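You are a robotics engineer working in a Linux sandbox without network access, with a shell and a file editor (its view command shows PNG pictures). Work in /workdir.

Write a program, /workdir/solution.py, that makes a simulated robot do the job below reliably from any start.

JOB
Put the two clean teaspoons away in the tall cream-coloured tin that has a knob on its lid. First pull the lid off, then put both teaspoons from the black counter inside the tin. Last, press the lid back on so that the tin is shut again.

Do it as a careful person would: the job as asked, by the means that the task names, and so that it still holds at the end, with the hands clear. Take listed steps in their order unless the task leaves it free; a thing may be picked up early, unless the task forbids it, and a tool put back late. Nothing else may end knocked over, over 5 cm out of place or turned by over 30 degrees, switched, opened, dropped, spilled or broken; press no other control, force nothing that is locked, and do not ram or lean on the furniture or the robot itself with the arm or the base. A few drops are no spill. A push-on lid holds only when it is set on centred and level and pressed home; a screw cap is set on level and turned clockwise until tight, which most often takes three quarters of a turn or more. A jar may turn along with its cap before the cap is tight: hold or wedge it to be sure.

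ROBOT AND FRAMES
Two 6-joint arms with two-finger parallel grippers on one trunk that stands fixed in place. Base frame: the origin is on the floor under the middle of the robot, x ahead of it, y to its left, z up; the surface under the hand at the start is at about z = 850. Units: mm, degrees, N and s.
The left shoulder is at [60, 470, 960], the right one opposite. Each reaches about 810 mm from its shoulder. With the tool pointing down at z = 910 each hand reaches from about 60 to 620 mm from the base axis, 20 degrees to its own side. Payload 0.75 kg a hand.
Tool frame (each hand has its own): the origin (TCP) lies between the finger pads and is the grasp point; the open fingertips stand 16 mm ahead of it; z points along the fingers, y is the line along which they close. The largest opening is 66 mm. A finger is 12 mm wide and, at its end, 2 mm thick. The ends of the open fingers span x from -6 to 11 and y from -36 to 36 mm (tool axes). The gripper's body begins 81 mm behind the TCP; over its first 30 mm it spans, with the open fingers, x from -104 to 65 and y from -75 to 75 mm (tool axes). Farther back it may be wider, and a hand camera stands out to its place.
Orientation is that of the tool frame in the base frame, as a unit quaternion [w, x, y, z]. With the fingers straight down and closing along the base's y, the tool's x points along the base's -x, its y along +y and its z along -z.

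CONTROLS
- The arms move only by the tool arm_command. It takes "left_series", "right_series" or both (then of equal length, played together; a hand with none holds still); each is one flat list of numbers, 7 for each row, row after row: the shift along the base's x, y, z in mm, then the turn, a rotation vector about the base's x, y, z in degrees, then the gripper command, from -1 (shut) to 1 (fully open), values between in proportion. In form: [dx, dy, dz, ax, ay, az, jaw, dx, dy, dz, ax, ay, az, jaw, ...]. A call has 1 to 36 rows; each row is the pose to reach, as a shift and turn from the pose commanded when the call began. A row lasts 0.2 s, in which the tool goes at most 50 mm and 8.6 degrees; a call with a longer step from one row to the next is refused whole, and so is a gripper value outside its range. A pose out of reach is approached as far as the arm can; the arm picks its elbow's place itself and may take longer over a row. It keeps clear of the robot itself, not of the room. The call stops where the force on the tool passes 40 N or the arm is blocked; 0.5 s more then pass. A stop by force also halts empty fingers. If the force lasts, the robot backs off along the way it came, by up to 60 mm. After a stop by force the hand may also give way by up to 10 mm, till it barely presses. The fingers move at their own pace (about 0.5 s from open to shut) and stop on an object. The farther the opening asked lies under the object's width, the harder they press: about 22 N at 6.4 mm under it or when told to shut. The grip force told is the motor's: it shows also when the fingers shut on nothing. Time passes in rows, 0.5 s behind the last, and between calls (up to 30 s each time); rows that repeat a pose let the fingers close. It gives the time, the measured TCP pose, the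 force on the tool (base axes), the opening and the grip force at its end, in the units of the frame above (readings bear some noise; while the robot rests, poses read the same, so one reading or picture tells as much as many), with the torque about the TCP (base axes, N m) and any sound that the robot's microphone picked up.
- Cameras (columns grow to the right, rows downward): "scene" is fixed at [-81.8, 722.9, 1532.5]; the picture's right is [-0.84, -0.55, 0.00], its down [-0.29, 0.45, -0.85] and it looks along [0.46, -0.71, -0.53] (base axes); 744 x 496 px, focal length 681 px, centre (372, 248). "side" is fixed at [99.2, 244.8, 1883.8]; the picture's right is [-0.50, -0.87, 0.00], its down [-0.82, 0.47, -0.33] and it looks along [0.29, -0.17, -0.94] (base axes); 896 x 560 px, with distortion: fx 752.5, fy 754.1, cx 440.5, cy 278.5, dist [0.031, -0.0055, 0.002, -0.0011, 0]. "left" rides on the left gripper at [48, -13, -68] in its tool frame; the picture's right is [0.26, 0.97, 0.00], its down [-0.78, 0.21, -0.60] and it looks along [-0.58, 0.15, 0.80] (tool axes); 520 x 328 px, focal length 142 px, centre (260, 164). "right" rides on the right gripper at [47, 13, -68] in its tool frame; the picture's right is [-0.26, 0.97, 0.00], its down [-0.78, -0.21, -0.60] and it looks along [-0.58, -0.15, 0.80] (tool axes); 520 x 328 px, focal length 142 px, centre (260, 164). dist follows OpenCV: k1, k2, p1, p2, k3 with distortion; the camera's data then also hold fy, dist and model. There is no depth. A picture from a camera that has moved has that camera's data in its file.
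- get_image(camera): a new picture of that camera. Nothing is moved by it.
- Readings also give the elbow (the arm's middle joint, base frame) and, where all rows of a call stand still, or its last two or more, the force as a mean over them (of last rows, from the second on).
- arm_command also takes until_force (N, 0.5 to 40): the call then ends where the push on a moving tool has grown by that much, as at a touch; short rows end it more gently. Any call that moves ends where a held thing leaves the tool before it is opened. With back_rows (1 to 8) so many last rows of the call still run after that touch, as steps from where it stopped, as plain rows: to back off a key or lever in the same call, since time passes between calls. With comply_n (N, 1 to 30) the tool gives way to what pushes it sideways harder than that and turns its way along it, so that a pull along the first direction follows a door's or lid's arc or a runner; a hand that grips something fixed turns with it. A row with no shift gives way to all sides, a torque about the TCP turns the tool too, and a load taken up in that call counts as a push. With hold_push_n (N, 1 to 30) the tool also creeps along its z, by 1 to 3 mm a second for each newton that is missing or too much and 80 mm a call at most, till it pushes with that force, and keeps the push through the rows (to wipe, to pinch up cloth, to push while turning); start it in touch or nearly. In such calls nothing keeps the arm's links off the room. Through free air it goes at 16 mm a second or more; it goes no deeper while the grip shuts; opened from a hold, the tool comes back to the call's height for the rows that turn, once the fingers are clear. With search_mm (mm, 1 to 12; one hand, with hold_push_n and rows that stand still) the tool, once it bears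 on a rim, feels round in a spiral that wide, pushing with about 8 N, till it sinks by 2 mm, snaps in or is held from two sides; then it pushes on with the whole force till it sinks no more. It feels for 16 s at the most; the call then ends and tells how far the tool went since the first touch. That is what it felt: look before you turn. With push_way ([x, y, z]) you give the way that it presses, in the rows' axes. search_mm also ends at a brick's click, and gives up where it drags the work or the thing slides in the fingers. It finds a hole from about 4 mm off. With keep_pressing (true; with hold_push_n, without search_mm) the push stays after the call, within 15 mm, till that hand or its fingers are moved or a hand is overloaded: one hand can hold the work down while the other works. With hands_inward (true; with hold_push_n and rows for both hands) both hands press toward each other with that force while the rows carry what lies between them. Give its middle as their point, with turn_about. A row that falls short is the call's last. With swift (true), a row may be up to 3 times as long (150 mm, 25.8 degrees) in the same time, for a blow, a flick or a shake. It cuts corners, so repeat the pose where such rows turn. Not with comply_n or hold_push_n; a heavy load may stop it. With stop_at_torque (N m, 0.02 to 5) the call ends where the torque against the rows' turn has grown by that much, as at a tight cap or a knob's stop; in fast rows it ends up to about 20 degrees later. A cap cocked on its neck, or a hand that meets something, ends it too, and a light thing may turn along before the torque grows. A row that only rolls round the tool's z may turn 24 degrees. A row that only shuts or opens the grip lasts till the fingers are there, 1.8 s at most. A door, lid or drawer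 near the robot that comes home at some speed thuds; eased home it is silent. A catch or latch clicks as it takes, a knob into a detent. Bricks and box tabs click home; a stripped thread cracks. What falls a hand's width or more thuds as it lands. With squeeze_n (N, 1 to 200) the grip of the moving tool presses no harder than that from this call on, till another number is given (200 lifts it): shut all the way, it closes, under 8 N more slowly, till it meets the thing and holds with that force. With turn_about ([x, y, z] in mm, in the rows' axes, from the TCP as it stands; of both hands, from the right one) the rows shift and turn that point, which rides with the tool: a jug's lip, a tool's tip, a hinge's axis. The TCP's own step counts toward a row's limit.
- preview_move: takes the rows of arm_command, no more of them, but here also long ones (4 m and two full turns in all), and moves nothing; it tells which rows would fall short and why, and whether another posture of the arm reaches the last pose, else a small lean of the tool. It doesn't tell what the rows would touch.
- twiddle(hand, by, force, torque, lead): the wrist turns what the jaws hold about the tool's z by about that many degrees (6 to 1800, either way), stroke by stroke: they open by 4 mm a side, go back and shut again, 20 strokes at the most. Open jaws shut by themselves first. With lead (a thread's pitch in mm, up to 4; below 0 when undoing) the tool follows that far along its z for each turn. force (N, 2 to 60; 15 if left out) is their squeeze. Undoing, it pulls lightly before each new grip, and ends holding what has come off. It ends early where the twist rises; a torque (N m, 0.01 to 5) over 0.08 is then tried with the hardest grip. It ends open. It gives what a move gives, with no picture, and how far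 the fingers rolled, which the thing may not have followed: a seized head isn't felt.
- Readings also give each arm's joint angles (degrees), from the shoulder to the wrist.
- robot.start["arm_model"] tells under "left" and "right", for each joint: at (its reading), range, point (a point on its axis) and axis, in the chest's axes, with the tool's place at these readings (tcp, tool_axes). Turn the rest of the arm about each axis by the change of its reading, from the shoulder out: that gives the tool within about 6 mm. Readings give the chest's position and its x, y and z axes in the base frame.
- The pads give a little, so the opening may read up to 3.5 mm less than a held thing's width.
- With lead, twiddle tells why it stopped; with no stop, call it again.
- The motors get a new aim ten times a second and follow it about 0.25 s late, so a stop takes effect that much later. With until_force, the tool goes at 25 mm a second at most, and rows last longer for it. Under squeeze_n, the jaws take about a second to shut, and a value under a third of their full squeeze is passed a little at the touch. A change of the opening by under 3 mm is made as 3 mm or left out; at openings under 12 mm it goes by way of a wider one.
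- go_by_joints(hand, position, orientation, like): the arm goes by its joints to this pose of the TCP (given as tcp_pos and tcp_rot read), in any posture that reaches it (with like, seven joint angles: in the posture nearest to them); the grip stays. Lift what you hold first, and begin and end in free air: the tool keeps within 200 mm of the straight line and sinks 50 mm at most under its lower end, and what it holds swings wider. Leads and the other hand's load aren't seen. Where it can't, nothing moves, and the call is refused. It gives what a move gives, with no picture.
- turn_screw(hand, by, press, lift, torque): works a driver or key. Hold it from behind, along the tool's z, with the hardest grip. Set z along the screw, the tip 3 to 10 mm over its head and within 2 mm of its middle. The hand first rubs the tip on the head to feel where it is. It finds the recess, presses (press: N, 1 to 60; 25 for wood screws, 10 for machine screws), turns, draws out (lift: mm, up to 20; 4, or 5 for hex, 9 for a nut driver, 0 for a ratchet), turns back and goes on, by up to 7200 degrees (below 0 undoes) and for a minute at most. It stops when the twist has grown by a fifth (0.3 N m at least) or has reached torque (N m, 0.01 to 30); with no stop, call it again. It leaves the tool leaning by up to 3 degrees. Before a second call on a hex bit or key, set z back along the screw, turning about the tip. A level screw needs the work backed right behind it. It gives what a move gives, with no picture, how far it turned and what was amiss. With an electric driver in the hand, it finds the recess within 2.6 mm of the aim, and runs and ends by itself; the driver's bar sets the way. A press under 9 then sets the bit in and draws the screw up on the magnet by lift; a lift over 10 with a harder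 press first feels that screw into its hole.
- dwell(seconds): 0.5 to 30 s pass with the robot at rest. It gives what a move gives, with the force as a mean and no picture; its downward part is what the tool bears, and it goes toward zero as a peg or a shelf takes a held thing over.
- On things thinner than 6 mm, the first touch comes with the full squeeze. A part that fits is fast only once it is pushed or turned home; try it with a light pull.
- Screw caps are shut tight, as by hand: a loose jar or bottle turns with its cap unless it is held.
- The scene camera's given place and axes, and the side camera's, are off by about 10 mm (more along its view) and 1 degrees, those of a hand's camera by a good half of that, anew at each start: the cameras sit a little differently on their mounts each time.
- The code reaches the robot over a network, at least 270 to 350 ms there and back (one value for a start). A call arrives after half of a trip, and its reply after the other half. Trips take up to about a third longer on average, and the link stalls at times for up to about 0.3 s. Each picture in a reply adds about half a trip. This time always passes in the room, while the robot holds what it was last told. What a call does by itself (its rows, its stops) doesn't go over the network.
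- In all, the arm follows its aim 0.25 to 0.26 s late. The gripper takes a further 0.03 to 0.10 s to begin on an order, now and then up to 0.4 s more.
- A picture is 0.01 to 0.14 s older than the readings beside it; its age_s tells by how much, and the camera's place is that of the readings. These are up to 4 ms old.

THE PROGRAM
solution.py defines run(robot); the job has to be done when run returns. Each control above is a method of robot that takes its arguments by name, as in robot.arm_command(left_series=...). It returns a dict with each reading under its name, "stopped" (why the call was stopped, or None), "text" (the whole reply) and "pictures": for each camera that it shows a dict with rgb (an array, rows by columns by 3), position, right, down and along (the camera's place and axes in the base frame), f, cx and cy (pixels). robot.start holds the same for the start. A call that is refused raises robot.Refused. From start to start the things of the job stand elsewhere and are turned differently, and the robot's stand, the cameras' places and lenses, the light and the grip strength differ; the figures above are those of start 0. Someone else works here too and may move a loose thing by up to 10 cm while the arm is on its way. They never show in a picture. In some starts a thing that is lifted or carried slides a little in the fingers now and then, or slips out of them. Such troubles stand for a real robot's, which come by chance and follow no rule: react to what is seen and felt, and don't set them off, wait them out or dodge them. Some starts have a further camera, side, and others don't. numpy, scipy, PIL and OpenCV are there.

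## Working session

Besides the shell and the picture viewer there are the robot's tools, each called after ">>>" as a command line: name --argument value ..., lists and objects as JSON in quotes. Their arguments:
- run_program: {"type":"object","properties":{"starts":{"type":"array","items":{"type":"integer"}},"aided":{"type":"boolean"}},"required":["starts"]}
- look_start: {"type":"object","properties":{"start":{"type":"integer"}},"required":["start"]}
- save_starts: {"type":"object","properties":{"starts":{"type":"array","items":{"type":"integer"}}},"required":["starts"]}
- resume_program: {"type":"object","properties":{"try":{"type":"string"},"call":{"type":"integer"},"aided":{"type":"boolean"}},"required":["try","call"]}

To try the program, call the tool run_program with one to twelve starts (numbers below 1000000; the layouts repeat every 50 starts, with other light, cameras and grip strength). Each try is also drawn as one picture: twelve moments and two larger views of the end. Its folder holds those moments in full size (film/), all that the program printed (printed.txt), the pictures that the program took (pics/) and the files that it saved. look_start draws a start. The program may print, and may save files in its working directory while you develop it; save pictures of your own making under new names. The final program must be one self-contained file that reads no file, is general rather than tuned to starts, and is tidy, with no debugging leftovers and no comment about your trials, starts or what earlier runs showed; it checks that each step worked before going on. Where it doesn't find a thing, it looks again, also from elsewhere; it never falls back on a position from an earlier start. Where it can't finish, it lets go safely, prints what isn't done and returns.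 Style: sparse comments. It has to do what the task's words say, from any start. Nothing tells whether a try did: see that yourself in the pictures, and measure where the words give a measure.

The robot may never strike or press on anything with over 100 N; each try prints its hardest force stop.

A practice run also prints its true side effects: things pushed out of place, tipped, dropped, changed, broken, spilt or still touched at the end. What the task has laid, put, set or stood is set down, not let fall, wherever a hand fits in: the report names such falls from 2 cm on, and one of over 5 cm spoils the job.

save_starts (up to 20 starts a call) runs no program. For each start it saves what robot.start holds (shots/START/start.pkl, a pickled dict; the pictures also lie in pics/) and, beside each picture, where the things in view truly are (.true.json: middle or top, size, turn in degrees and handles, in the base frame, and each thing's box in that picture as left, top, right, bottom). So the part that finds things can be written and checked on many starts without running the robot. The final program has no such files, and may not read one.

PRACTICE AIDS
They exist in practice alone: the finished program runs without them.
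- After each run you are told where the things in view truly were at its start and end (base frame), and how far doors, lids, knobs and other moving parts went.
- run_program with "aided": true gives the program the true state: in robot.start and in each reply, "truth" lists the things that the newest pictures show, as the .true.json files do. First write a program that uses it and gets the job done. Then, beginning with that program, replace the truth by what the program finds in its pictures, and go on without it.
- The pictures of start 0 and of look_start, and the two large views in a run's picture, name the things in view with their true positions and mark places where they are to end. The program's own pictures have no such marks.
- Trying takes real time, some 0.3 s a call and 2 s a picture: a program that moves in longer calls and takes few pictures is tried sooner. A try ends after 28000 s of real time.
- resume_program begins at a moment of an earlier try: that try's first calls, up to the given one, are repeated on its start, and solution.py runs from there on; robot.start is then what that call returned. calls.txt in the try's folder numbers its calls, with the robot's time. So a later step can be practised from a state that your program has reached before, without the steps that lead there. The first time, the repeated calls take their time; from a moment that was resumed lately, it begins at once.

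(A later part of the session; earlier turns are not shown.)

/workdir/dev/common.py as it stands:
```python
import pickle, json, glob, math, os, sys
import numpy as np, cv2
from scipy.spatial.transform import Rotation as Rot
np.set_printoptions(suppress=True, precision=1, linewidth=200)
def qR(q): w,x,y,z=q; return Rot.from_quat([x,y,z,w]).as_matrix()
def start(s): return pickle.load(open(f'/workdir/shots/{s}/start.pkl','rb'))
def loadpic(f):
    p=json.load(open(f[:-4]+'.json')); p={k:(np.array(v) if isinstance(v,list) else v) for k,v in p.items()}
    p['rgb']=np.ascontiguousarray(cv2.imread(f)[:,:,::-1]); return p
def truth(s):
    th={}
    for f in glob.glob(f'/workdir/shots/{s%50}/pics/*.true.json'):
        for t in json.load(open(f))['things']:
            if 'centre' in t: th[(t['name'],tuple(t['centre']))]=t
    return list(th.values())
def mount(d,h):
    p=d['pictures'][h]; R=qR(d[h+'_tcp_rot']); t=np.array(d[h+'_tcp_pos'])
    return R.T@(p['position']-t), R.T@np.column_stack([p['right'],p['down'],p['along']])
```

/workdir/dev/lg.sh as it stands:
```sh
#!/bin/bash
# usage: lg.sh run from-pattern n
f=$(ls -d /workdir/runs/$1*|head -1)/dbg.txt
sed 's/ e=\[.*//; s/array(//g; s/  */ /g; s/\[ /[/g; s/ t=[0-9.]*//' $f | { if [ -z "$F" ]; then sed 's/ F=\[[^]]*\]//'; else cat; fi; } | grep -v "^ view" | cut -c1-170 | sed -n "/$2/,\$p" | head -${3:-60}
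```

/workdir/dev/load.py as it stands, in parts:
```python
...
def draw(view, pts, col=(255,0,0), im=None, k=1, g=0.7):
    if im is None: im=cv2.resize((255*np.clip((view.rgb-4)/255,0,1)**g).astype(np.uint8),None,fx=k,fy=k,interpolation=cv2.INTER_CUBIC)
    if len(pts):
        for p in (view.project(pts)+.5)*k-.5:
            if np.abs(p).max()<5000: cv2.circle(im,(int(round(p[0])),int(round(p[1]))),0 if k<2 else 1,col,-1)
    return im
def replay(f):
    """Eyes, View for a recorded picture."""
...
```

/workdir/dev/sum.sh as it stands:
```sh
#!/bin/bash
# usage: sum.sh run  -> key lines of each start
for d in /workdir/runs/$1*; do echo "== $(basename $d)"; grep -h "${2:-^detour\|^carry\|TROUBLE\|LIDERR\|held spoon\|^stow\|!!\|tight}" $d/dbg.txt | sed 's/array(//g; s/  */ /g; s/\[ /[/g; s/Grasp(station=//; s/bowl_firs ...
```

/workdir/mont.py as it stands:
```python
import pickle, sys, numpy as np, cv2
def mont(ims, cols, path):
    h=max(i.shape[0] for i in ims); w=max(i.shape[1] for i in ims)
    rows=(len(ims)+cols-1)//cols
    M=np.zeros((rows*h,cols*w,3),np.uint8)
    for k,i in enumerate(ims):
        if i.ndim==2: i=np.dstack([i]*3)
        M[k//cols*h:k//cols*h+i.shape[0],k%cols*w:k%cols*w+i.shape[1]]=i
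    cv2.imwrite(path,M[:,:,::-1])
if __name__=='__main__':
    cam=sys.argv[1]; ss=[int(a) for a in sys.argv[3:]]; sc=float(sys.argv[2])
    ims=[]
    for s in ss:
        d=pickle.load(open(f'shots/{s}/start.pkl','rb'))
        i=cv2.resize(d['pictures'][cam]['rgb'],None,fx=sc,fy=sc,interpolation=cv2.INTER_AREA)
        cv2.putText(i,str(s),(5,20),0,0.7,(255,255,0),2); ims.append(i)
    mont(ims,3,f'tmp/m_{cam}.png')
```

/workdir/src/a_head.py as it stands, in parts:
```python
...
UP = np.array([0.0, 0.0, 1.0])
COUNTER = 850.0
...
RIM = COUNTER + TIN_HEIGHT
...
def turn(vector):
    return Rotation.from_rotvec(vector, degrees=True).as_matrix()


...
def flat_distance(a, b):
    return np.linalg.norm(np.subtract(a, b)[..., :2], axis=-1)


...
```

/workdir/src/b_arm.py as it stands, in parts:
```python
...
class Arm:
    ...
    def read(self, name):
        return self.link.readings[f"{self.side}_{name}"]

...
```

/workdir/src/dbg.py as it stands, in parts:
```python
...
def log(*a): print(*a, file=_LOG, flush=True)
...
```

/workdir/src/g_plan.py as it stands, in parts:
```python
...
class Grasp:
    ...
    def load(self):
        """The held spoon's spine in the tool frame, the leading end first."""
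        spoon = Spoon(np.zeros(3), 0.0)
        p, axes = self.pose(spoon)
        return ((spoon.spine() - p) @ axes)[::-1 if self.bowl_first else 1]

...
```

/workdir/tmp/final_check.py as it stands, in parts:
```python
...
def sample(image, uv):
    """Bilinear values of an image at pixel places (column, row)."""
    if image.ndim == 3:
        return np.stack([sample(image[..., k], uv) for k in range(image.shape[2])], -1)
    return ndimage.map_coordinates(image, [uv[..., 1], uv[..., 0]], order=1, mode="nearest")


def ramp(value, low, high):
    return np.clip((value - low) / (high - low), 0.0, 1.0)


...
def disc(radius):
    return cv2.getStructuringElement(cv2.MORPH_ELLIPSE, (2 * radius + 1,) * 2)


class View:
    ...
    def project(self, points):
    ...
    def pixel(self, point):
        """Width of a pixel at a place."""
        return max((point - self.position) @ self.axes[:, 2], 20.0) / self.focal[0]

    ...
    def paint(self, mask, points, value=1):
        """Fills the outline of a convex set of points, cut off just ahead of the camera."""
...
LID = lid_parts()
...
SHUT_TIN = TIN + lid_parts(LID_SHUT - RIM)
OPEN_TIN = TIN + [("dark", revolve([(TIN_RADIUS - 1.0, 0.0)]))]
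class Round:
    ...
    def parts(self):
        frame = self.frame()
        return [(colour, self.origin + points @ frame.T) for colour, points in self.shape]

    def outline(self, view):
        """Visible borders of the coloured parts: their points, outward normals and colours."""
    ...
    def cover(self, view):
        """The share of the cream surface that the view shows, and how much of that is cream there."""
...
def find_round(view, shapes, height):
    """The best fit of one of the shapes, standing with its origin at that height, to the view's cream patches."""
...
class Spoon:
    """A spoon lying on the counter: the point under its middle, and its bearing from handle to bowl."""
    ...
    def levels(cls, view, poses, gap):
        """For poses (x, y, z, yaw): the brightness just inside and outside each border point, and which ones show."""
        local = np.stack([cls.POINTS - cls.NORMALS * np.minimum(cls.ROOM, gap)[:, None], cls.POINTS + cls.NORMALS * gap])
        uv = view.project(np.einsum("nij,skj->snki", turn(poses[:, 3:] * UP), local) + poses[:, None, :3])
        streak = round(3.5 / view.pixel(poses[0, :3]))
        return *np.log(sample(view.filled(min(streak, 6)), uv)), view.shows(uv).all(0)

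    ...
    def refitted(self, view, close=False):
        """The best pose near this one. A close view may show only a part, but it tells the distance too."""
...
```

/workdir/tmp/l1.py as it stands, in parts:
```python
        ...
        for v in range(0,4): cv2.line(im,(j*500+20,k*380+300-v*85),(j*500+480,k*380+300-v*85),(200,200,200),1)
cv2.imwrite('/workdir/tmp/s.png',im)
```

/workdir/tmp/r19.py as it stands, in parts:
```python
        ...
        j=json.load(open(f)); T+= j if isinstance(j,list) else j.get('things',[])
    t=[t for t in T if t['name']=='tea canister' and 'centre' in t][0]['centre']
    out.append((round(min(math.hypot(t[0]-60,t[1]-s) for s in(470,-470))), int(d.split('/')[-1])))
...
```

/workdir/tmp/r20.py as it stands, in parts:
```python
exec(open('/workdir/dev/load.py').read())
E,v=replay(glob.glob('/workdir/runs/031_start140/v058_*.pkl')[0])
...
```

```bash
cd /workdir && grep "^spoons\|TROUBLE\|^detour\|^stow\|= spoon\|skew\|calib" runs/032_start119/dbg.txt | sed 's/array(//g; s/  */ /g; s/np.float64//g' | cut -c1-150; grep -B1 "= spoon" runs/032_start119/dbg.txt | grep view | tr '\n' ' '; dev/sum.sh 032 'hook\|LIDERR\|^carry'; F=1 dev/lg.sh 032_start123 'LIDERR' 18
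```

```text
calibrate left [ 0.7 -0.5 -1.8 -0.6 -0.2 0. ] 1.0
calibrate right [ 3.5 2.7 1. -0.5 0.1 0.2] 1.0
skew left [ 0.4 -1.2 0.9]
skew right [-9.3 6.8 5.4]
spoons [([412.2, 258.5, 850. ]), 270, 1.0), ([ 381.8, -117.5, 850. ]), 272, 1.0)]
stow left Grasp(station=45, bowl_first=True, lean=30) 29.440721599466773
 = spoon [406.4 252.9 847.1] 268 1.0 ('err', [-3.6, 2.9]), -2)
 = spoon [402.1 249.6 843.4] 275 0.05 ('err', [ 63.1, -15.4]), 16)
TROUBLE stow_spoon a teaspoon is not where it was
spoons [([ 431.2, -139.5, 850. ]), 270, 1.0), ([274.2, 273. , 850. ]), 262, 0.86), ([334. , 280.2, 850. ]), 262, 0.85)]
stow right Grasp(station=45, bowl_first=True, lean=0) 42.63526754283621
 = spoon [ 412.9 -145.6 847.8] 270 1.0 ('err', [-17.1, -5.6]), 0)
 = spoon [ 424.3 -138.2 844.8] 271 0.94 ('err', [-5.7, 1.8]), 1)
TROUBLE stow_spoon something slipped out of the right hand
spoons [([341.3, 273.3, 850. ]), 260, 1.0), ([429.3, -93.7, 850. ]), 260, 1.0)]
stow left Grasp(station=45, bowl_first=True, lean=36) 31.257907720028903
 = spoon [334.7 265.5 847.8] 258 0.86 ('err', [-4.3, 0.5]), 0)
 = spoon [336.5 263.5 850. ] 260 0.49 ('err', [-2.5, -1.5]), 0)
TROUBLE stow_spoon a teaspoon is not where it was
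spoons [([372.5, -83.3, 850. ]), 262, 1.0), ([433.3, -80.7, 850. ]), 260, 0.99), ([334. , 279.7, 850. ]), 262, 0.86)]
stow right Grasp(station=56, bowl_first=True, lean=0) 48.43470281030785
 = spoon [374.9 -65.5 850.7] 267 0.03 ('err', [-53.1, 30.5]), 5)
TROUBLE stow_spoon a teaspoon is not where it was
spoons [([341.3, 273.3, 850. ]), 260, 1.0), ([429.3, -93.7, 850. ]), 260, 1.0), ([280.7, 267. , 850. ]), 264, 0.74)]
stow left Grasp(station=45, bowl_first=True, lean=36) 31.257907720028903
 = spoon [334.9 266.6 849.3] 258 0.84 ('err', [-4.1, 1.6]), -1)
 = spoon [336.5 263.8 850. ] 260 0.47 ('err', [-2.5, -1.2]), 0)
TROUBLE stow_spoon a teaspoon is not where it was
  view 27 left [86]   view 28 left [88]   view 43 right [124]   view 44 right [126]   view 59 left [171]   view 60 left [173]   view 75 right [209]   view 90 left [245]   view 91 left [247] == 032_start118
carry left [656. 208. 850.] 45 0 26.1
carry left [657.5 209.3 850. ] 45 0 4.5
 hook 90
 = LIDERR  2.9 -0.5 1.4 tilt 12
== 032_start119
carry left [632. 208. 850.] 45 0 24.4
carry left [630.2 207.3 850. ] 45 0 4.5
 hook -90
 = LIDERR  4.1 2.4 -0.6 tilt 11
== 032_start123
carry left [656. 184. 850.] 51 0 40.7
carry left [657.7 184.4 850. ] 51 0 24.9
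 hook -90
 = LIDERR  1.7 -0.8 0.1 tilt 13
carry left [656. 184. 850.] 51 0 42.0
carry left [659.1 185.4 850. ] 51 0 26.0
 hook -90
 = LIDERR  0.9 1.7 -1.3 tilt 12
carry left [656. 184. 850.] 51 0 44.0
carry left [659.7 183.5 850. ] 51 0 27.1
 hook -90
 = LIDERR  1.0 2.5 -1.3 tilt 12
carry left [656. 184. 850.] 51 0 39.4
== 032_start128
carry left [584. 64. 850.] 48 0 22.1
carry left [585.9 64.4 850. ] 48 0 3.3
 hook -90
 = LIDERR  0.8 -2.1 0.5 tilt 12
== 032_start137
carry left [656. 160. 850.] 48 0 35.1
carry left [657.9 164.6 850. ] 48 0 16.4
 hook 90
 = LIDERR  1.1 5.1 2.4 tilt 13
== 032_start194
carry right [680. -248. 850.] 51 0 31.4
carry right [681.8 -254.9 850. ] 51 0 13.2
 hook 90
 = LIDERR  3.1 -1.5 -2.6 tilt 13
 = LIDERR near,side,up 1.7 -0.8 0.1 tilt 13
[177] l move p=[584.5 0.9 1045.4] err=[2.4 0.9 12.8] tilt=52.9 F=[10.7, -10.5, 6.5] w=18.5
[178] l move p=[594.3 9.9 1039.3] err=[1.2 -3.1 6.7] tilt=53.3 F=[22.6, -23.7, 9.9] w=18.3
[179] l move p=[602.2 22.6 1040.7] err=[1.4 0.4 18. ] tilt=52.4 F=[9.6, -9.3, -3.7] w=18.3
[180] l move p=[597.8 18.1 1035. ] err=[0.8 0.5 13.3] tilt=52.2 F=[10.4, -9.9, 6.4] w=18.3
[181] l move p=[598.1 18.3 1028.5] err=[1.1 0.7 12.8] tilt=52.1 F=[9.4, -9.3, 6.3] w=18.3
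[182] l move p=[598. 18.2 1023.5] err=[1. 0.6 11.8] tilt=52.1 F=[10.3, -9.6, 5.4] w=18.3
[183] l move p=[597.8 18.8 1019.6] err=[0.8 1.2 11.9] tilt=51.8 F=[10.7, -10.9, 5.9] w=18.3
[184] l move p=[598.4 17.8 1016.4] err=[1.4 0.2 12.7] tilt=52.3 F=[2.8, -2.4, 3.8] w=18.3
 !! snap None
[185] l move p=[598.5 17.9 1015.4] err=[1.5 0.3 15.7] tilt=52.4 F=[4.5, -4.7, 4.7] w=18.3
 !! pop None
[186] l relax p=[598.7 17.9 1017.3] err=None tilt=52.6 F=[-1.3, 0.3, -4.8] w=18.3
[187] l grip p=[599.6 17.3 1019.2] err=None tilt=52.9 F=[2.4, -2.8, -5.3] w=66.0
[188] l move p=[568.6 42.4 1088. ] err=[0.4 0.4 18.7] tilt=55.0 F=[22.2, -19.6, 4.2] w=66.0
[189] l sync p=[568.8 41.9 1088.9] err=[1.8 -2.3 -21.7] tilt=55.3 F=[14.0, -12.8, 6.7] w=66.0
[190] l travel p=[527.7 91.9 1072.3] err=[-0.2 -0.7 -1.4] tilt=36.2 F=[11.5, -10.4, -0.2] w=66.0
 = tea [598.6 19.4 988.5] [0.4 -1.7] 0.94 186 ('err', [-1.4, -3.6, 4. ]), 0)
```

```bash
cd /workdir && F=1 dev/lg.sh 032_start123 '\[16[5-9]\]' 22 | cut -c1-200;  grep -B1 -A2 '!! None' runs/032_start123/dbg.txt | sed 's/  */ /g' | cut -c1-210 | head -50
```

```text
[166] l move p=[657.2 183.4 945.5] err=[-1.7 -0.4 -4.9] tilt=50.5 F=[-2.6, 0.2, -10.1] w=18.5
 tight route -1.0635622690429045 [99.0, 99.0, 76.0, 99.0, 21.0, 99.0, 27.0, 64.0, 45.0]
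[167] l travel p=[595.4 15.5 1058.8] err=[-0.4 -1. -2.4] tilt=50.6 F=[-26.7, 23.2, -10.6] w=18.5
 = lid [594.4 17.1 1015.5] [-0.7 -0.7] 0.49 97 ('err', [-1.6, -2.9, 0.5]), 0)
 drift [1. 1.6 0. ] 1.0 1.0 57
 hook -90
[170] l move p=[581.3 0.2 1051.5] err=[-0.8 0.2 -3.1] tilt=51.0 F=[5.9, -6.3, 7.6] w=18.5
 !! None stopped in row 2 (left hand): the force on the tool passed its limit at 40 N (the readings are from after the stop); the commanded pose is now the measured one
[171] l move p=[581.3 -1.3 1041.9] err=[-0.8 -1.3 -2.7] tilt=51.1 F=[-8.9, 10.1, -5.7] w=18.5
[172] l move p=[582.9 1.1 1057. ] err=[0.8 1.1 12.4] tilt=52.9 F=[15.0, -15.5, 0.2] w=18.5
[173] l move p=[581.8 0.8 1056.6] err=[-0.3 0.8 12. ] tilt=52.7 F=[-11.0, 12.7, -3.0] w=18.5
[174] l move p=[582.3 0.8 1056.6] err=[0.2 0.8 12. ] tilt=52.7 F=[8.9, -10.2, 7.7] w=18.5
[175] l move p=[582.6 1.8 1056.5] err=[0.5 1.8 11.9] tilt=52.6 F=[-20.1, 21.3, -9.0] w=18.5
 = LIDERR near,side,up 1.7 -0.8 0.1 tilt 13
[177] l move p=[584.5 0.9 1045.4] err=[2.4 0.9 12.8] tilt=52.9 F=[10.7, -10.5, 6.5] w=18.5
[178] l move p=[594.3 9.9 1039.3] err=[1.2 -3.1 6.7] tilt=53.3 F=[22.6, -23.7, 9.9] w=18.3
[179] l move p=[602.2 22.6 1040.7] err=[1.4 0.4 18. ] tilt=52.4 F=[9.6, -9.3, -3.7] w=18.3
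[180] l move p=[597.8 18.1 1035. ] err=[0.8 0.5 13.3] tilt=52.2 F=[10.4, -9.9, 6.4] w=18.3
[181] l move p=[598.1 18.3 1028.5] err=[1.1 0.7 12.8] tilt=52.1 F=[9.4, -9.3, 6.3] w=18.3
[182] l move p=[598. 18.2 1023.5] err=[1. 0.6 11.8] tilt=52.1 F=[10.3, -9.6, 5.4] w=18.3
[183] l move p=[597.8 18.8 1019.6] err=[0.8 1.2 11.9] tilt=51.8 F=[10.7, -10.9, 5.9] w=18.3
[184] l move p=[598.4 17.8 1016.4] err=[1.4 0.2 12.7] tilt=52.3 F=[2.8, -2.4, 3.8] w=18.3
[170] l move t=329.9 p=[ 581.3 0.2 1051.5] err=[-0.8 0.2 -3.1] tilt=51.0 F=[5.9, -6.3, 7.6] w=18.5 e=[0.13, 0.4, 0.36, -0.19, 0.03, 0.16]
 !! None stopped in row 2 (left hand): the force on the tool passed its limit at 40 N (the readings are from after the stop); the commanded pose is now the measured one
[171] l move t=331.5 p=[ 581.3 -1.3 1041.9] err=[-0.8 -1.3 -2.7] tilt=51.1 F=[-8.9, 10.1, -5.7] w=18.5 e=[0.0, 0.0, 0.0, 0.0, 0.0, 0.0]
[172] l move t=332.9 p=[ 582.9 1.1 1057. ] err=[ 0.8 1.1 12.4] tilt=52.9 F=[15.0, -15.5, 0.2] w=18.5 e=[-0.13, 2.07, 0.04, 0.2, 0.07, -0.26]
--
[244] l move t=449.4 p=[657.5 184.9 950.1] err=[ 0. 0.9 -1.5] tilt=50.9 F=[-1.8, -0.4, -9.8] w=19.6 e=[-0.17, 3.06, 0.91, 1.32, 0.28, -1.34]
 !! None stopped in row 16 (left hand): the force on the tool passed its limit at 40 N (the readings are from after the stop); the commanded pose is now the measured one
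[245] l travel t=453.5 p=[ 607.8 100.6 1136.9] err=[12.7 82.1 74.9] tilt=50.5 F=[-19.7, 14.9, -14.1] w=19.6 e=[0.0, 0.0, 0.0, 0.0, 0.0, 0.0]
[246] l sync t=454.6 p=[ 608.8 102.4 1138. ] err=[ 4.9 -0.8 -21.1] tilt=50.6 F=[4.6, -3.9, 0.6] w=19.6 e=[0.06, 1.6, 0.24, 0.49, 0.32, -0.38]
--
[250] l move t=459.4 p=[ 580. -0.1 1051.3] err=[ 0. 0.4 -4. ] tilt=51.1 F=[-23.8, 26.8, -10.5] w=19.6 e=[0.32, 0.18, 1.5, -0.81, -0.3, 0.32]
 !! None stopped in row 2 (left hand): the force on the tool passed its limit at 40 N (the readings are from after the stop); the commanded pose is now the measured one
[251] l move t=461.0 p=[ 578.9 -1.4 1042.5] err=[-1.1 -0.9 -2.8] tilt=50.9 F=[-14.3, 14.7, -8.2] w=19.6 e=[0.0, 0.0, 0.0, 0.0, 0.0, 0.0]
[252] l move t=462.3 p=[ 581.2 1.6 1060. ] err=[ 1.2 2.1 14.7] tilt=52.9 F=[11.1, -11.6, -3.2] w=19.6 e=[-0.07, 2.35, -0.44, 0.16, 0.36, 0.1]
--
 hook -90
 !! None stopped in row 4 (left hand): the force on the tool passed its limit at 40 N (the readings are from after the stop); the commanded pose is now the measured one
[329] l move t=589.6 p=[ 588.3 10.8 1050.1] err=[ 8.1 11.6 -3.9] tilt=50.8 F=[-21.5, 19.7, -10.3] w=18.7 e=[0.0, 0.0, 0.0, 0.0, 0.0, 0.0]
[330] l move t=591.1 p=[ 584. 0.6 1070.2] err=[ 3.8 1.4 16.2] tilt=54.2 F=[-11.7, 12.0, -2.6] w=18.7 e=[0.51, 0.03, -0.62, -1.0, 0.34, 0.82]
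 !! None stopped in row 4 (left hand): the force on the tool passed its limit at 40 N (the readings are from after the stop); the commanded pose is now the measured one
[331] l move t=592.7 p=[ 583. -0. 1070.1] err=[ 2.8 0.8 26.1] tilt=54.6 F=[-20.6, 20.7, -9.8] w=18.7 e=[0.0, 0.0, 0.0, 0.0, 0.0, 0.0]
[332] l move t=594.4 p=[ 582.4 0.4 1052.6] err=[2.2 1.2 8.6] tilt=53.7 F=[10.4, -11.0, 6.9] w=18.7 e=[0.29, -0.27, 0.08, -0.08, -0.47, 0.25]
--
 tight route -5.73388587858695 [99.0, 99.0, 72.0, 95.0, 16.0, 99.0, 26.0, 59.0, 40.0]
 !! None stopped in row 8 (left hand): the force on the tool passed its limit at 40 N (the readings are from after the stop); the commanded pose is now the measured one
[373] l travel t=663.8 p=[ 613.5 49.8 1086.5] err=[ -41.9 -133.7 133.3] tilt=51.2 F=[-29.1, 21.7, -13.1] w=19.4 e=[0.0, 0.0, 0.0, 0.0, 0.0, 0.0]
[374] l sync t=664.9 p=[ 614.4 48.8 1083.8] err=[ 3.1 -3.3 -27.1] tilt=51.1 F=[21.6, -17.0, 8.7] w=19.4 e=[-0.07, 2.04, 0.28, 0.03, 0.06, -0.05]
 !! None stopped in row 3 (left hand): the force on the tool passed its limit at 40 N (the readings are from after the stop); the commanded pose is now the measured one
[375] l travel t=666.3 p=[ 618.1 57.1 1077.2] err=[ -37.3 -126.4 124. ] tilt=50.4 F=[-23.1, 18.3, -11.3] w=19.4 e=[0.0, 0.0, 0.0, 0.0, 0.0, 0.0]
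[376] l sync t=667.4 p=[ 617.3 57.2 1080.6] err=[ 1.2 -2. -21. ] tilt=50.6 F=[3.0, -2.5, 1.7] w=19.4 e=[-0.13, 1.47, 0.26, 0.23, 0.46, -0.27]
 !! None stopped in row 3 (left hand): the force on the tool passed its limit at 40 N (the readings are from after the stop); the commanded pose is now the measured one
[377] l travel t=669.0 p=[ 622.7 68. 1075.1] err=[ -32.7 -115.5 121.9] tilt=50.4 F=[-24.2, 17.9, -12.1] w=19.4 e=[0.0, 0.0, 0.0, 0.0, 0.0, 0.0]
[378] l sync t=670.0 p=[ 622.2 67.8 1076.9] err=[ 1.4 -2.2 -22.5] tilt=50.4 F=[-1.4, 0.7, -2.8] w=19.4 e=[-0.09, 1.62, 0.23, 0.02, 0.46, 0.07]
 !! None stopped in row 3 (left hand): the force on the tool passed its limit at 40 N (the readings are from after the stop); the commanded pose is now the measured one
[379] l travel t=671.5 p=[ 627.4 79.7 1070.8] err=[ -28. -103.8 117.6] tilt=50.1 F=[-10.5, 7.3, -4.8] w=19.4 e=[0.0, 0.0, 0.0, 0.0, 0.0, 0.0]
TROUBLE close_tin the left arm was stopped
```

```bash
cd /workdir && cat > tmp/r21.py <<'E'
exec(open('/workdir/dev/load.py').read())
ims=[]
for f in sorted(glob.glob('/workdir/runs/032_start119/v*.pkl'))[:12]:
    E,v=replay(f); t=find_round(v,(SHUT_TIN,),RIM)
    print(f[-16:], t and (t.origin, np.degrees(t.axis[:2]), round(t.match,2), t.support))
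    if v.name=='right': ims.append(draw(v,t.outline(v)[0] if t else []))
mont(ims,3,'/workdir/tmp/s.png')
E
python3 tmp/r21.py
```

```text
19/v001_left.pkl (array([481.2,  82.1, 980.7]), array([ 1.8, -2.2]), 0.98, 149)
19/v002_left.pkl (array([480.7,  83.9, 983.5]), array([ 0.8, -1.7]), 1.0, 124)
19/v003_left.pkl None
9/v004_right.pkl None
9/v005_right.pkl (array([460.5,  91.9, 998.8]), array([ 0.2, -0.9]), 0.97, 61)
9/v006_right.pkl (array([ 584.7, -353.8,  969.8]), array([-10.9,   0.8]), 0.78, 163)
9/v007_scene.pkl (array([ 486.9,   66.4, 1010.9]), array([-0.7,  0.5]), 0.94, 200)
19/v008_left.pkl (array([477.3,  76.4, 980.9]), array([ 2. , -2.3]), 0.95, 174)
19/v009_left.pkl (array([484.7,  81.5, 983. ]), array([ 1.8, -1.8]), 0.95, 182)
9/v010_right.pkl (array([475.6,  79.3, 991.1]), array([-0.9,  0.8]), 0.93, 183)
9/v011_right.pkl (array([480.6,  75.6, 995.7]), array([-3.4, -0.3]), 0.94, 170)
19/v012_left.pkl (array([481.8,  77.2, 981.3]), array([ 1.1, -1.8]), 0.95, 189)
```

View /workdir/tmp/s.png

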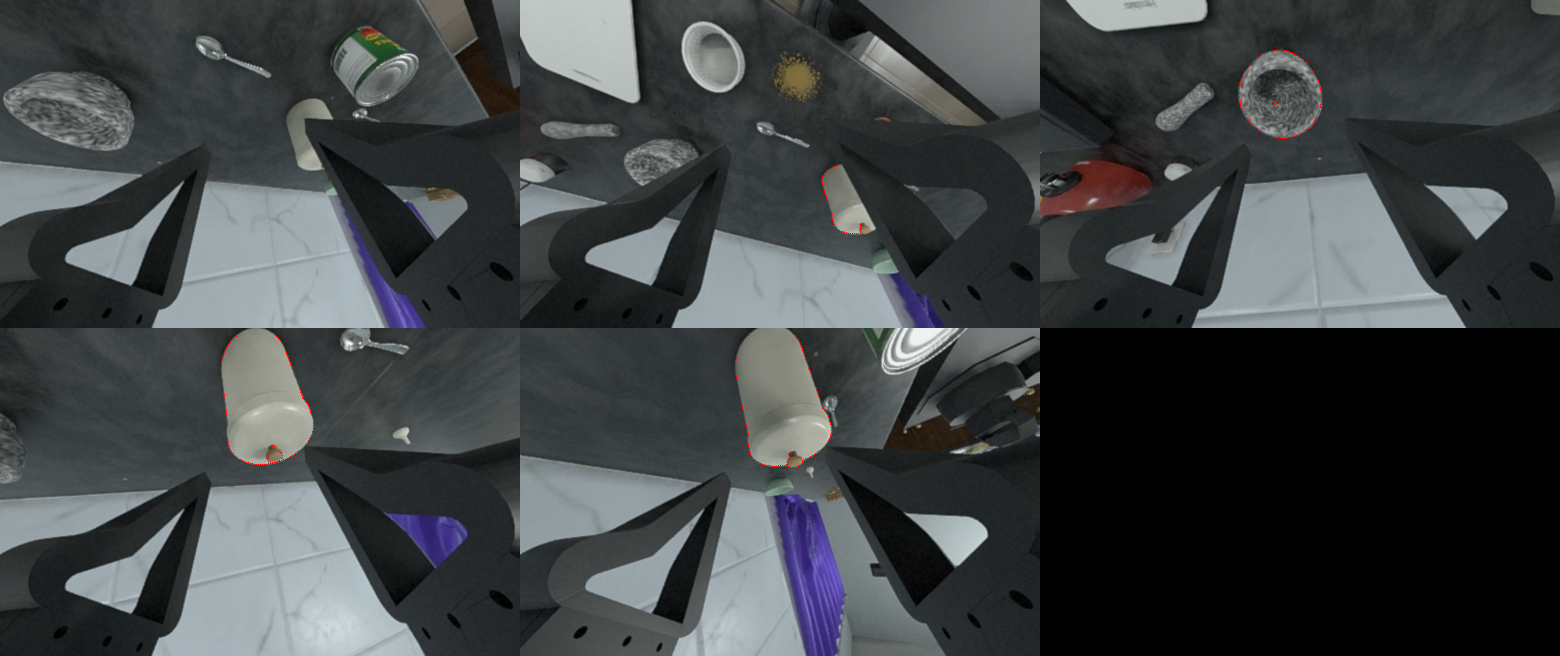

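```bash
cd /workdir && cat > tmp/r22.py <<'E'
import numpy as np,glob
np.set_printoptions(suppress=True,precision=1,linewidth=200)
out=[];allr=[]
for f in sorted(glob.glob('/workdir/runs/0[23]*_start*/lag.txt')):
    try: A=np.loadtxt(f)
    except: continue
    if A.ndim<2 or A.shape[1]!=35: continue
    for s in (0,1):
        B=A[A[:,0]==s]; B=B[B[:,4]<62]
        if len(B)<4: continue
        k=np.linalg.norm(B[:,-3:],axis=1)*np.sin(np.radians(B[:,4]/2))
        out.append((round(k.max(),1),f.split('/')[-2][-3:],s))
        if f.split('/')[-2]=='032_start123' and s==1: print(np.column_stack([B[:,4],np.linalg.norm(B[:,-3:],axis=1),k])[np.argsort(-k)[:12]].T)
print(sorted(out)[::-1][:25]); print(np.percentile([o[0] for o in out],[5,25,50,75,95]))
for k in (8,10,12,14): print(k, round(2*np.degrees(np.arcsin(k/40))))
E
python3 tmp/r22.py; grep -c "passed its limit" runs/029*/dbg.txt runs/03*/dbg.txt | grep -v ":0"
```

```text
[[61.8 47.3 61.6 48.  49.1 48.4 38.8 45.  48.6 48.4 58.9 38.3]
 [27.7 31.4 24.2 30.2 28.6 28.5 34.8 30.2 27.4 27.1 22.5 33.5]
 [14.2 12.6 12.4 12.3 11.9 11.7 11.6 11.6 11.3 11.1 11.1 11. ]]
[(np.float64(16.4), '125', 0), (np.float64(14.2), '123', 1), (np.float64(13.5), '124', 0), (np.float64(13.2), '140', 1), (np.float64(13.0), '103', 1), (np.float64(12.8), '103', 0), (np.float64(12.7), '106', 0), (np.float64(12.7), '104', 1), (np.float64(12.6), '194', 1), (np.float64(12.6), '107', 1), (np.float64(12.5), '144', 0), (np.float64(12.5), '119', 0), (np.float64(12.5), '108', 1), (np.float64(12.4), '167', 1), (np.float64(12.4), '144', 1), (np.float64(12.4), '137', 1), (np.float64(12.2), '112', 0), (np.float64(12.2), '101', 0), (np.float64(12.2), '100', 0), (np.float64(12.1), '129', 0), (np.float64(12.0), '118', 0), (np.float64(12.0), '117', 1), (np.float64(12.0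), '111', 1), (np.float64(12.0), '111', 0), (np.float64(11.9), '160', 0)]
[ 9.7 10.4 11.2 12.1 13.1]
8 23
10 29
12 35
14 41
runs/031_start144/dbg.txt:2
runs/032_start123/dbg.txt:9
```

```bash
cd /workdir && cat > tmp/r23.py <<'E'
exec(open('/workdir/dev/load.py').read())
ims=[]
for n in (59,60):
    E,v=replay(glob.glob(f'/workdir/runs/032_start119/v{n:03d}*.pkl')[0])
    s=Spoon([336.5,263.5,850],260).refitted(v,True); print(s.middle,s.yaw,s.match)
    ims.append(draw(v,s.middle+s.POINTS@turn(s.yaw*UP).T,k=2))
    i,o,sh=Spoon.levels(v,np.append(s.middle,s.yaw)[None],5.0); print(np.round(i[sh],1),np.round(o[sh],1),np.flatnonzero(sh),sep='\n')
mont(ims,2,'/workdir/tmp/s.png')
E
python3 tmp/r23.py; grep -h "= spoon" runs/029*/dbg.txt runs/03*/dbg.txt | sed 's/.*\] \([0-9-]*\) \([0-9.]*\) (.err.*/\2/' | sort -n | uniq -c | awk '{printf "%s:%s ",$2,$1}'
```

```text
[334.6 265.9 847.8] 258.0 0.8478906154632568
[1.2 1.2 1.2 1.2 1.2 1.3 1.3 1.3 1.3 1.2 1.2 1.2 1.1 1.  1.  1.2 1.2 1.2 1.3 1.3 1.3 1.3 1.2 1.2 1.2 1.1 1.  1.  0.9 0.8 0.9 0.8 1.  1.  1.1 1.1 1.1 1.3 1.4 0.9 0.8 0.8 0.9 1.2]
[-0.2 -0.2 -0.3 -0.2 -0.1 -0.1 -0.2 -0.3 -0.3 -0.3 -0.3 -0.2 -0.2 -0.2 -0.  -0.  -0.3  0.  -0.3 -0.3 -0.3 -0.2 -0.2 -0.2 -0.1 -0.  -0.1 -0.1  0.2  0.3  0.5  0.5  0.5  0.3  0.2  0.3  0.3  0.2  0.2
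  0.1 -0.   0.1  0.  -0.1]
[ 0  1  2  3  4  5  6  7  8  9 10 11 12 13 14 15 16 17 18 19 20 21 22 23 24 25 26 27 28 29 30 31 32 33 34 35 36 37 38 39 40 41 42 43]
[336.5 263.5 850. ] 259.0 0.4835394620895386
[1.1 1.1 1.  1.  1.1 1.1 1.1 1.2 1.1 1.1 1.1 1.  0.9 0.9 1.1 1.  1.  1.1 1.1 1.1 1.2 1.1 1.1 1.1 1.  0.9 0.9 1.1 1.  1.  0.9 0.9 1.  1.1 1.1 1.1 1.1 1.4 1.  0.9 0.8 0.9 1.  1.1]
[-0.5 -0.4 -0.6 -0.4 -0.4 -0.3 -0.5 -0.5 -0.5 -0.5 -0.4 -0.4 -0.3 -0.1 -0.2 -0.1 -0.4 -0.  -0.4 -0.4 -0.4 -0.2 -0.2 -0.1  0.2  0.4  0.5  0.5  1.1  1.2  1.2  1.2  1.2  1.   0.7  0.6  0.5  0.4  0.3
  0.2  0.1  0.1  0.1  0. ]
[ 0  1  2  3  4  5  6  7  8  9 10 11 12 13 14 15 16 17 18 19 20 21 22 23 24 25 26 27 28 29 30 31 32 33 34 35 36 37 38 39 40 41 42 43]
0.03:1 0.05:1 0.07:1 0.13:1 0.23:1 0.29:1 0.47:1 0.49:1 0.54:1 0.55:1 0.6:1 0.61:1 0.62:1 0.66:1 0.71:2 0.72:2 0.76:1 0.77:4 0.78:1 0.79:2 0.8:1 0.81:3 0.82:2 0.84:3 0.85:1 0.86:2 0.87:1 0.88:1 0.9:5 0.91:2 0.92:6 0.93:6 0.94:8 0.95:3 0.96:7 0.97:2 0.98:5 0.99:4 1.0:47 
```

View /workdir/tmp/s.png

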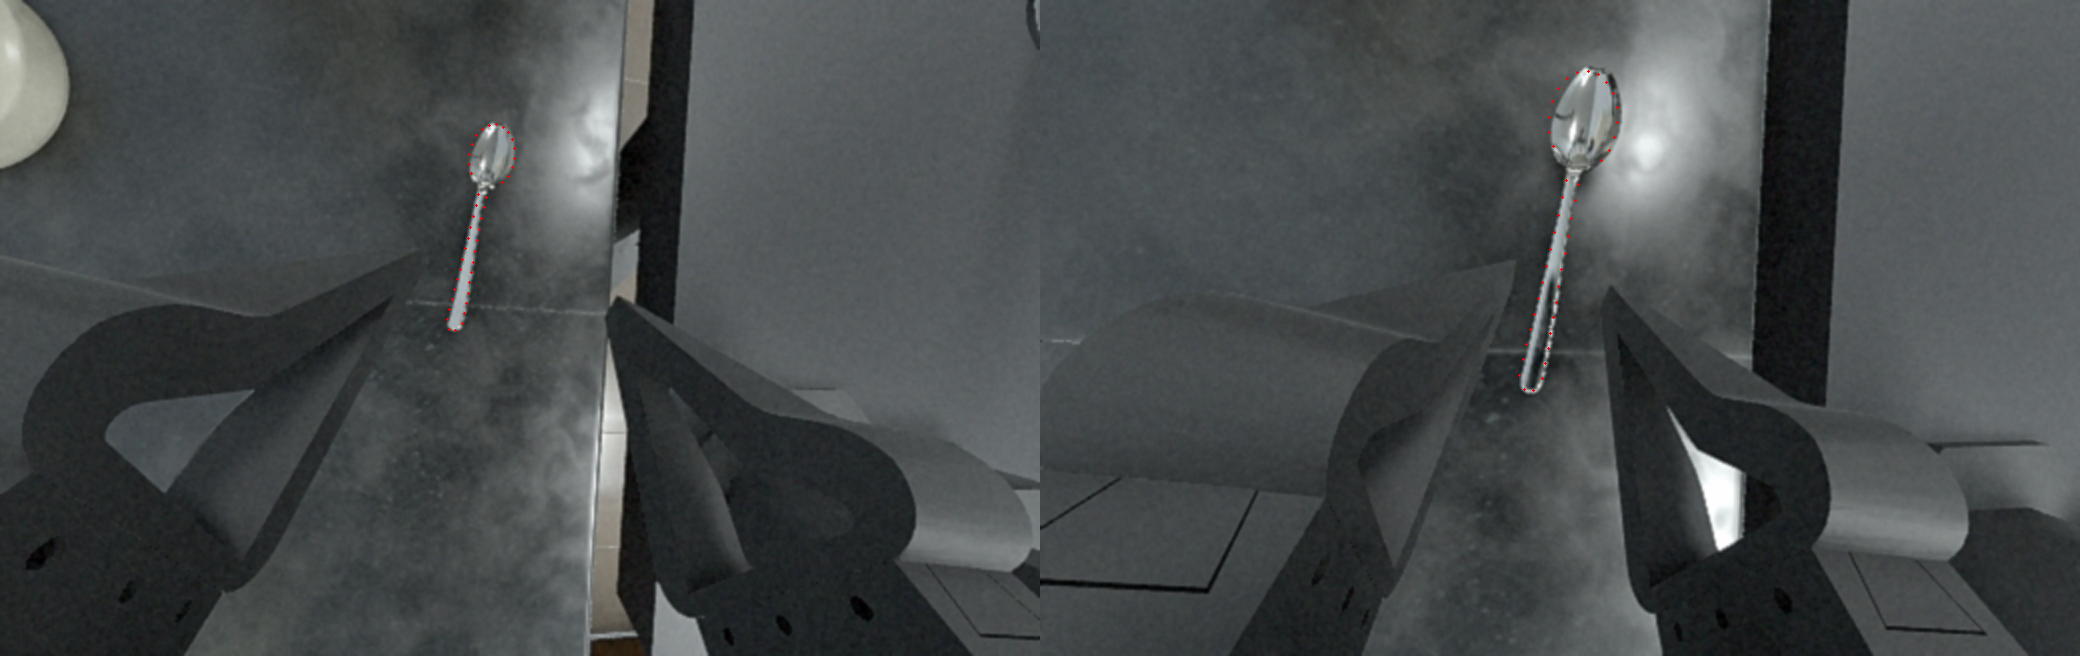

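```bash
cd /workdir && cat > tmp/r24.py <<'E'
exec(open('/workdir/dev/load.py').read())
import re
rows=[]
for d in sorted(glob.glob('/workdir/runs/0[23]*_start*')):
    if int(d.split('/')[-1][:3])<28: continue
    L=open(d+'/dbg.txt').read().split('\n')
    for a,b in zip(L,L[1:]):
        m=re.match(r'\s+= spoon \[(.*?)\] (-?\d+) ([\d.]+) (.*)',b)
        if m and float(m.group(3))<0.75:
            n=int(a.split()[1]); E,v=replay(glob.glob(f'{d}/v{n:03d}*.pkl')[0])
            pose=np.array([*map(float,m.group(1).split()),float(m.group(2))])[None]
            inner,outer,shown=Spoon.levels(v,pose,5.0)
            plain = ramp(inner - outer, 0.05, 0.5) * ramp(outer - np.median(outer, axis=1, keepdims=True), 0.8, 0.4)
            p2=ramp(inner - outer, 0.05, 0.5)
            plain,p2=np.where(shown,plain,.9),np.where(shown,p2,.9)
            print(d[-12:],n,m.group(3),'bowl %.2f handle %.2f | raw %.2f %.2f shown %.2f'%(plain[0,Spoon.BOWL].mean(),plain[0,~Spoon.BOWL].mean(),p2[0,Spoon.BOWL].mean(),p2[0,~Spoon.BOWL].mean(),shown.mean()),m.group(4)[14:40])
E
python3 tmp/r24.py
```

```text
028_start100 28 0.57 bowl 0.57 handle 0.97 | raw 0.71 0.97 shown 1.00 [ 1.5, -1.3]), 0)
028_start133 30 0.03 bowl 0.03 handle 0.18 | raw 0.03 0.18 shown 1.00 [-71.2, -38.2]), -1)
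029_start104 35 0.62 bowl 0.97 handle 0.61 | raw 0.97 0.63 shown 1.00 [0.2, 6.3]), 0)
029_start110 57 0.07 bowl 0.38 handle 0.08 | raw 0.48 0.08 shown 1.00 [-103.1,  -37.4]), -2)
029_start112 29 0.23 bowl 0.55 handle 0.26 | raw 0.61 0.26 shown 0.84 [-69. , -54.2]), -8)
029_start167 53 0.6 bowl 0.56 handle 1.00 | raw 0.56 1.00 shown 1.00 [ -1.8, -13.3]), 6)
030_start105 29 0.71 bowl 0.71 handle 0.93 | raw 0.76 0.99 shown 0.84 [-0.1,  5.1]), 0)
030_start124 29 0.55 bowl 0.55 handle 0.95 | raw 0.61 0.98 shown 1.00 [-0.5, -2.2]), 0)
030_start124 38 0.13 bowl 0.58 handle 0.13 | raw 0.58 0.13 shown 0.77 [ 56.8, -46.1]), -2)
030_start124 54 0.61 bowl 0.62 handle 0.99 | raw 0.99 0.99 shown 0.95 [  4.6, -12.9]), 4)
030_start124 55 0.54 bowl 0.54 handle 0.89 | raw 0.75 0.94 shown 0.95 [  2.6, -11.4]), 2)
030_start143 29 0.66 bowl 0.66 handle 0.95 | raw 0.83 0.99 shown 1.00 [-4.1,  1. ]), -2)
031_start111 29 0.72 bowl 0.72 handle 0.97 | raw 0.94 0.97 shown 1.00 [-1.6, -1.5]), 0)
031_start129 55 0.29 bowl 0.53 handle 0.29 | raw 0.53 0.29 shown 0.70 [-78.9, -52.4]), -14)
031_start144 46 0.71 bowl 0.71 handle 1.00 | raw 0.95 1.00 shown 1.00 [0.3, 1.6]), 1)
032_start118 28 0.72 bowl 0.71 handle 0.95 | raw 0.91 0.97 shown 0.91 [-1.3,  0.8]), 0)
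032_start119 28 0.05 bowl 0.05 handle 0.19 | raw 0.05 0.19 shown 1.00 [ 63.1, -15.4]), 16)
032_start119 60 0.49 bowl 0.49 handle 0.95 | raw 0.62 0.99 shown 1.00 [-2.5, -1.5]), 0)
032_start119 75 0.03 bowl 0.08 handle 0.03 | raw 0.08 0.03 shown 1.00 [-53.1,  30.5]), 5)
032_start119 91 0.47 bowl 0.47 handle 0.94 | raw 0.59 0.99 shown 1.00 [-2.5, -1.2]), 0)
```

```bash
cd /workdir && cat > tmp/r25.py <<'E'
exec(open('/workdir/dev/load.py').read())
part=int(sys.argv[1]); rows=[]
def stats(f,v):
    mask = np.zeros_like(v.hidden)
    for colour, points in f.parts(): v.paint(mask, points, int(colour == "cream"))
    seen=(cv2.erode(mask,disc(1))>0)&(v.hidden==0)
    level=np.log(v.bright); grain=np.abs(level-cv2.GaussianBlur(level,(0,0),2.0))
    knob=sample(v.maps['wood'],v.project(f.parts()[-1][1].mean(0)[None]))[0] if f.shape is not OPEN_TIN else -1
    return f.match,f.support,f.cover(v)[1],np.median(grain[seen]) if seen.any() else 9,np.median(v.warm[seen]),knob,v.pixel(f.origin)
for d in sorted(glob.glob('/workdir/runs/0[23]*_start*'))[part::2]:
    if int(d.split('/')[-1][:3])<29: continue
    fs=sorted(glob.glob(d+'/v*.pkl'))
    for k,f in enumerate(fs):
        if not (k<12 or 24<k<28 or k>len(fs)-12 and k%3==0): continue
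        E,v=replay(f); T={t['name']:np.array(t['centre']) for t in v.truth or [] if 'centre' in t}
        for name,shapes,h,tn in (('tin',(SHUT_TIN,OPEN_TIN),RIM,'tea canister'),('lid',(LID,),COUNTER,'lid')):
            r=find_round(v,shapes,h)
            if r:
                ok=tn in T and flat_distance(T[tn],r.origin)<50
                on_tin=name=='lid' and 'tea canister' in T and flat_distance(T['tea canister'],r.origin)<95
                rows.append((d[-12:],k+1,v.name,name,ok,on_tin,r.origin.round(),stats(r,v)))
pickle.dump(rows,open(f'/workdir/tmp/fits{part}.pk','wb'))
E
(OMP_NUM_THREADS=1 python3 tmp/r25.py 0 & OMP_NUM_THREADS=1 python3 tmp/r25.py 1; wait) 2>&1 | tail -3; cat > tmp/r26.py <<'E'
import pickle,numpy as np
np.set_printoptions(suppress=True,precision=3,linewidth=200)
R=pickle.load(open('/workdir/tmp/fits0.pk','rb'))+pickle.load(open('/workdir/tmp/fits1.pk','rb'))
R=[r for r in R if r[0]!='029_start110']
for name in('tin','lid'):
    S=np.array([r[-1] for r in R if r[3]==name and r[4] and not r[5]]); print(name,len(S)); print(np.percentile(S,[0,2,10,50,90,98,100],axis=0))
    for r in R:
        if r[3]==name and not r[4] and not r[5]: print('  ',*r[:3],r[6],np.array(r[7]))
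E
python3 tmp/r26.py | head -70
```

```text
tin 411
[[  0.562  58.      0.563   0.004   0.076  -1.      0.688]
 [  0.68   65.2     0.907   0.005   0.161  -1.      0.977]
 [  0.898  86.      0.949   0.006   0.182  -1.      1.332]
 [  0.964 122.      0.976   0.01    0.222   1.      1.74 ]
 [  1.    191.      0.988   0.017   0.247   1.      2.504]
 [  1.    200.      0.991   0.021   0.258   1.      3.033]
 [  1.    217.      0.993   0.026   0.276   1.      3.492]]
   029_start167 6 right [623.  83. 993.] [ 0.754 57.     0.937  0.008  0.173 -1.     1.601]
   032_start119 6 right [ 585. -354.  970.] [  0.779 163.      0.616   0.117   0.092   0.      1.384]
lid 60
[[  0.649  82.      0.922   0.003   0.148   0.      0.565]
 [  0.666  83.      0.938   0.004   0.178   0.613   0.578]
 [  0.753  97.8     0.962   0.005   0.184   1.      0.636]
 [  0.933 134.      0.981   0.009   0.215   1.      1.485]
 [  0.979 186.2     0.991   0.017   0.238   1.      2.345]
 [  0.99  195.46    0.992   0.027   0.247   1.      2.642]
 [  0.991 196.      0.994   0.027   0.256   1.      2.648]]
   029_start104 5 right [ 464. -365.  836.] [  0.595 116.      0.78    0.041   0.091   0.      2.17 ]
   029_start104 9 left [ 373. -196.  853.] [  0.692 107.      0.835   0.068   0.093   0.      1.868]
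   029_start112 5 right [ 432. -364.  841.] [  0.571 126.      0.614   0.043   0.079   0.      2.074]
   029_start112 70 left [ 393. -381.  860.] [  0.564 110.      0.847   0.058   0.132   0.      2.098]
   029_start175 1 left [408. -77. 846.] [ 0.557 70.     0.508  0.037  0.069  0.     2.382]
   029_start175 4 right [406.  97. 856.] [ 0.636 88.     0.582  0.035  0.074  0.     2.473]
   029_start175 5 right [ 407. -379.  834.] [  0.583 139.      0.889   0.037   0.106   0.      1.929]
   029_start175 12 right [318. 193. 861.] [  0.659 126.      0.872   0.078   0.096   0.      2.152]
   030_start102 2 left [337. 108. 854.] [  0.618 102.      0.467   0.038   0.067   0.      2.1  ]
   030_start102 5 right [ 364. -202.  825.] [  0.82  100.      0.578   0.065   0.078   0.      2.278]
   030_start113 5 right [ 415. -402.  846.] [  0.568 155.      0.89    0.042   0.111   0.      1.826]
   030_start143 1 left [413. -86. 841.] [ 0.807 83.     0.557  0.038  0.068  0.     2.59 ]
   030_start143 4 right [401.  77. 844.] [ 0.782 87.     0.685  0.043  0.085  0.     2.391]
   030_start143 5 right [ 404. -389.  836.] [  0.563 151.      0.834   0.039   0.096   0.      1.86 ]
   030_start143 12 right [308. 145. 862.] [  0.708 120.      0.886   0.082   0.099   0.      1.763]
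   030_start143 46 left [ 389. -355.  853.] [  0.573 117.      0.799   0.057   0.124   0.      2.204]
   030_start143 52 left [ 390. -357.  854.] [  0.565 115.      0.801   0.055   0.127   0.      2.195]
   031_start103 5 right [ 432. -376.  850.] [  0.585 130.      0.544   0.035   0.071   0.      2.015]
   031_start103 9 left [ 340. -123.  843.] [  0.653 124.      0.917   0.084   0.102   0.      1.881]
   031_start103 26 right [398. 104. 841.] [  0.701 107.      0.751   0.028   0.087   0.      2.272]
   031_start103 27 right [398. 103. 842.] [  0.738 107.      0.829   0.029   0.095   0.      2.264]
   031_start103 46 right [401. 106. 844.] [  0.762 105.      0.743   0.028   0.088   0.      2.281]
   031_start103 55 right [401. 104. 841.] [  0.692 107.      0.808   0.029   0.095   0.      2.269]
   031_start107 1 left [330. -22. 858.] [  0.806 144.      0.92    0.068   0.121   0.      1.775]
   031_start107 4 right [353. 194. 858.] [ 0.67  88.     0.697  0.062  0.082  0.     2.493]
   031_start107 5 right [ 368. -323.  826.] [  0.821 134.      0.922   0.036   0.115   0.      1.922]
   031_start111 1 left [ 348. -197.  851.] [ 0.706 85.     0.868  0.076  0.113  0.     2.467]
   031_start111 4 right [332.  29. 859.] [  0.809 136.      0.885   0.081   0.11    0.      1.85 ]
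   031_start111 46 left [ 343. -421.  855.] [  0.57  128.      0.777   0.067   0.131   0.      2.275]
   031_start111 52 left [ 344. -423.  856.] [  0.594 128.      0.776   0.068   0.124   0.      2.276]
   031_start129 1 left [ 344. -176.  851.] [ 0.713 94.     0.567  0.085  0.073  0.     2.389]
   031_start129 4 right [352.  34. 820.] [  0.615 117.      0.641   0.052   0.081   0.      2.11 ]
   031_start144 4 right [414.   9. 840.] [  0.71  100.      0.555   0.045   0.075   0.      2.222]
   031_start144 5 right [ 431. -443.  855.] [  0.557 158.      0.705   0.04    0.084   0.      1.736]
   032_start118 11 right [345. 198. 849.] [  0.584 125.      0.567   0.071   0.073   0.      1.96 ]
   032_start118 26 right [401. 154. 830.] [  0.696 112.      0.625   0.061   0.085   0.      2.146]
   032_start118 52 right [401. 154. 828.] [  0.752 105.      0.738   0.058   0.091   0.      2.161]
   032_start123 1 left [340. -21. 852.] [  0.778 135.      0.91    0.107   0.106   0.      1.801]
   032_start123 4 right [349. 177. 847.] [ 0.738 84.     0.637  0.065  0.079  0.     2.46 ]
   032_start123 5 right [ 359. -337.  830.] [  0.712 132.      0.667   0.037   0.083   0.      1.853]
   032_start137 1 left [355. -35. 854.] [  0.828 122.      0.91    0.072   0.122   0.      1.989]
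   032_start137 4 right [332. 164. 844.] [  0.558 104.      0.494   0.084   0.069   0.      2.313]
   032_start137 5 right [ 369. -336.  829.] [  0.741 139.      0.744   0.04    0.088   0.      1.88 ]
   029_start167 5 right [ 426. -342.  842.] [  0.626 131.      0.606   0.041   0.081   0.      1.971]
   030_start105 1 left [348.  -5. 843.] [  0.803 127.      0.627   0.079   0.079   0.      1.905]
   030_start105 4 right [339. 154. 841.] [ 0.602 98.     0.515  0.054  0.068  0.     2.343]
   030_start105 5 right [ 373. -340.  832.] [  0.736 140.      0.831   0.031   0.098   0.      1.869]
   030_start124 1 left [ 403. -175.  847.] [ 0.74  73.     0.685  0.05   0.08   0.     2.833]
   030_start124 4 right [420.   3. 842.] [ 0.763 97.     0.832  0.033  0.104  0.     2.253]
   030_start124 5 right [ 412. -449.  857.] [  0.596 141.      0.944   0.028   0.124   0.      1.66 ]
   030_start160 1 left [418. -93. 847.] [ 0.812 64.     0.512  0.033  0.064  0.     2.533]
   030_start160 4 right [410. 120. 856.] [ 0.594 64.     0.591  0.035  0.077  0.     2.627]Exception ignored on flushing sys.stdout:
BrokenPipeError: [Errno 32] Broken pipe
```

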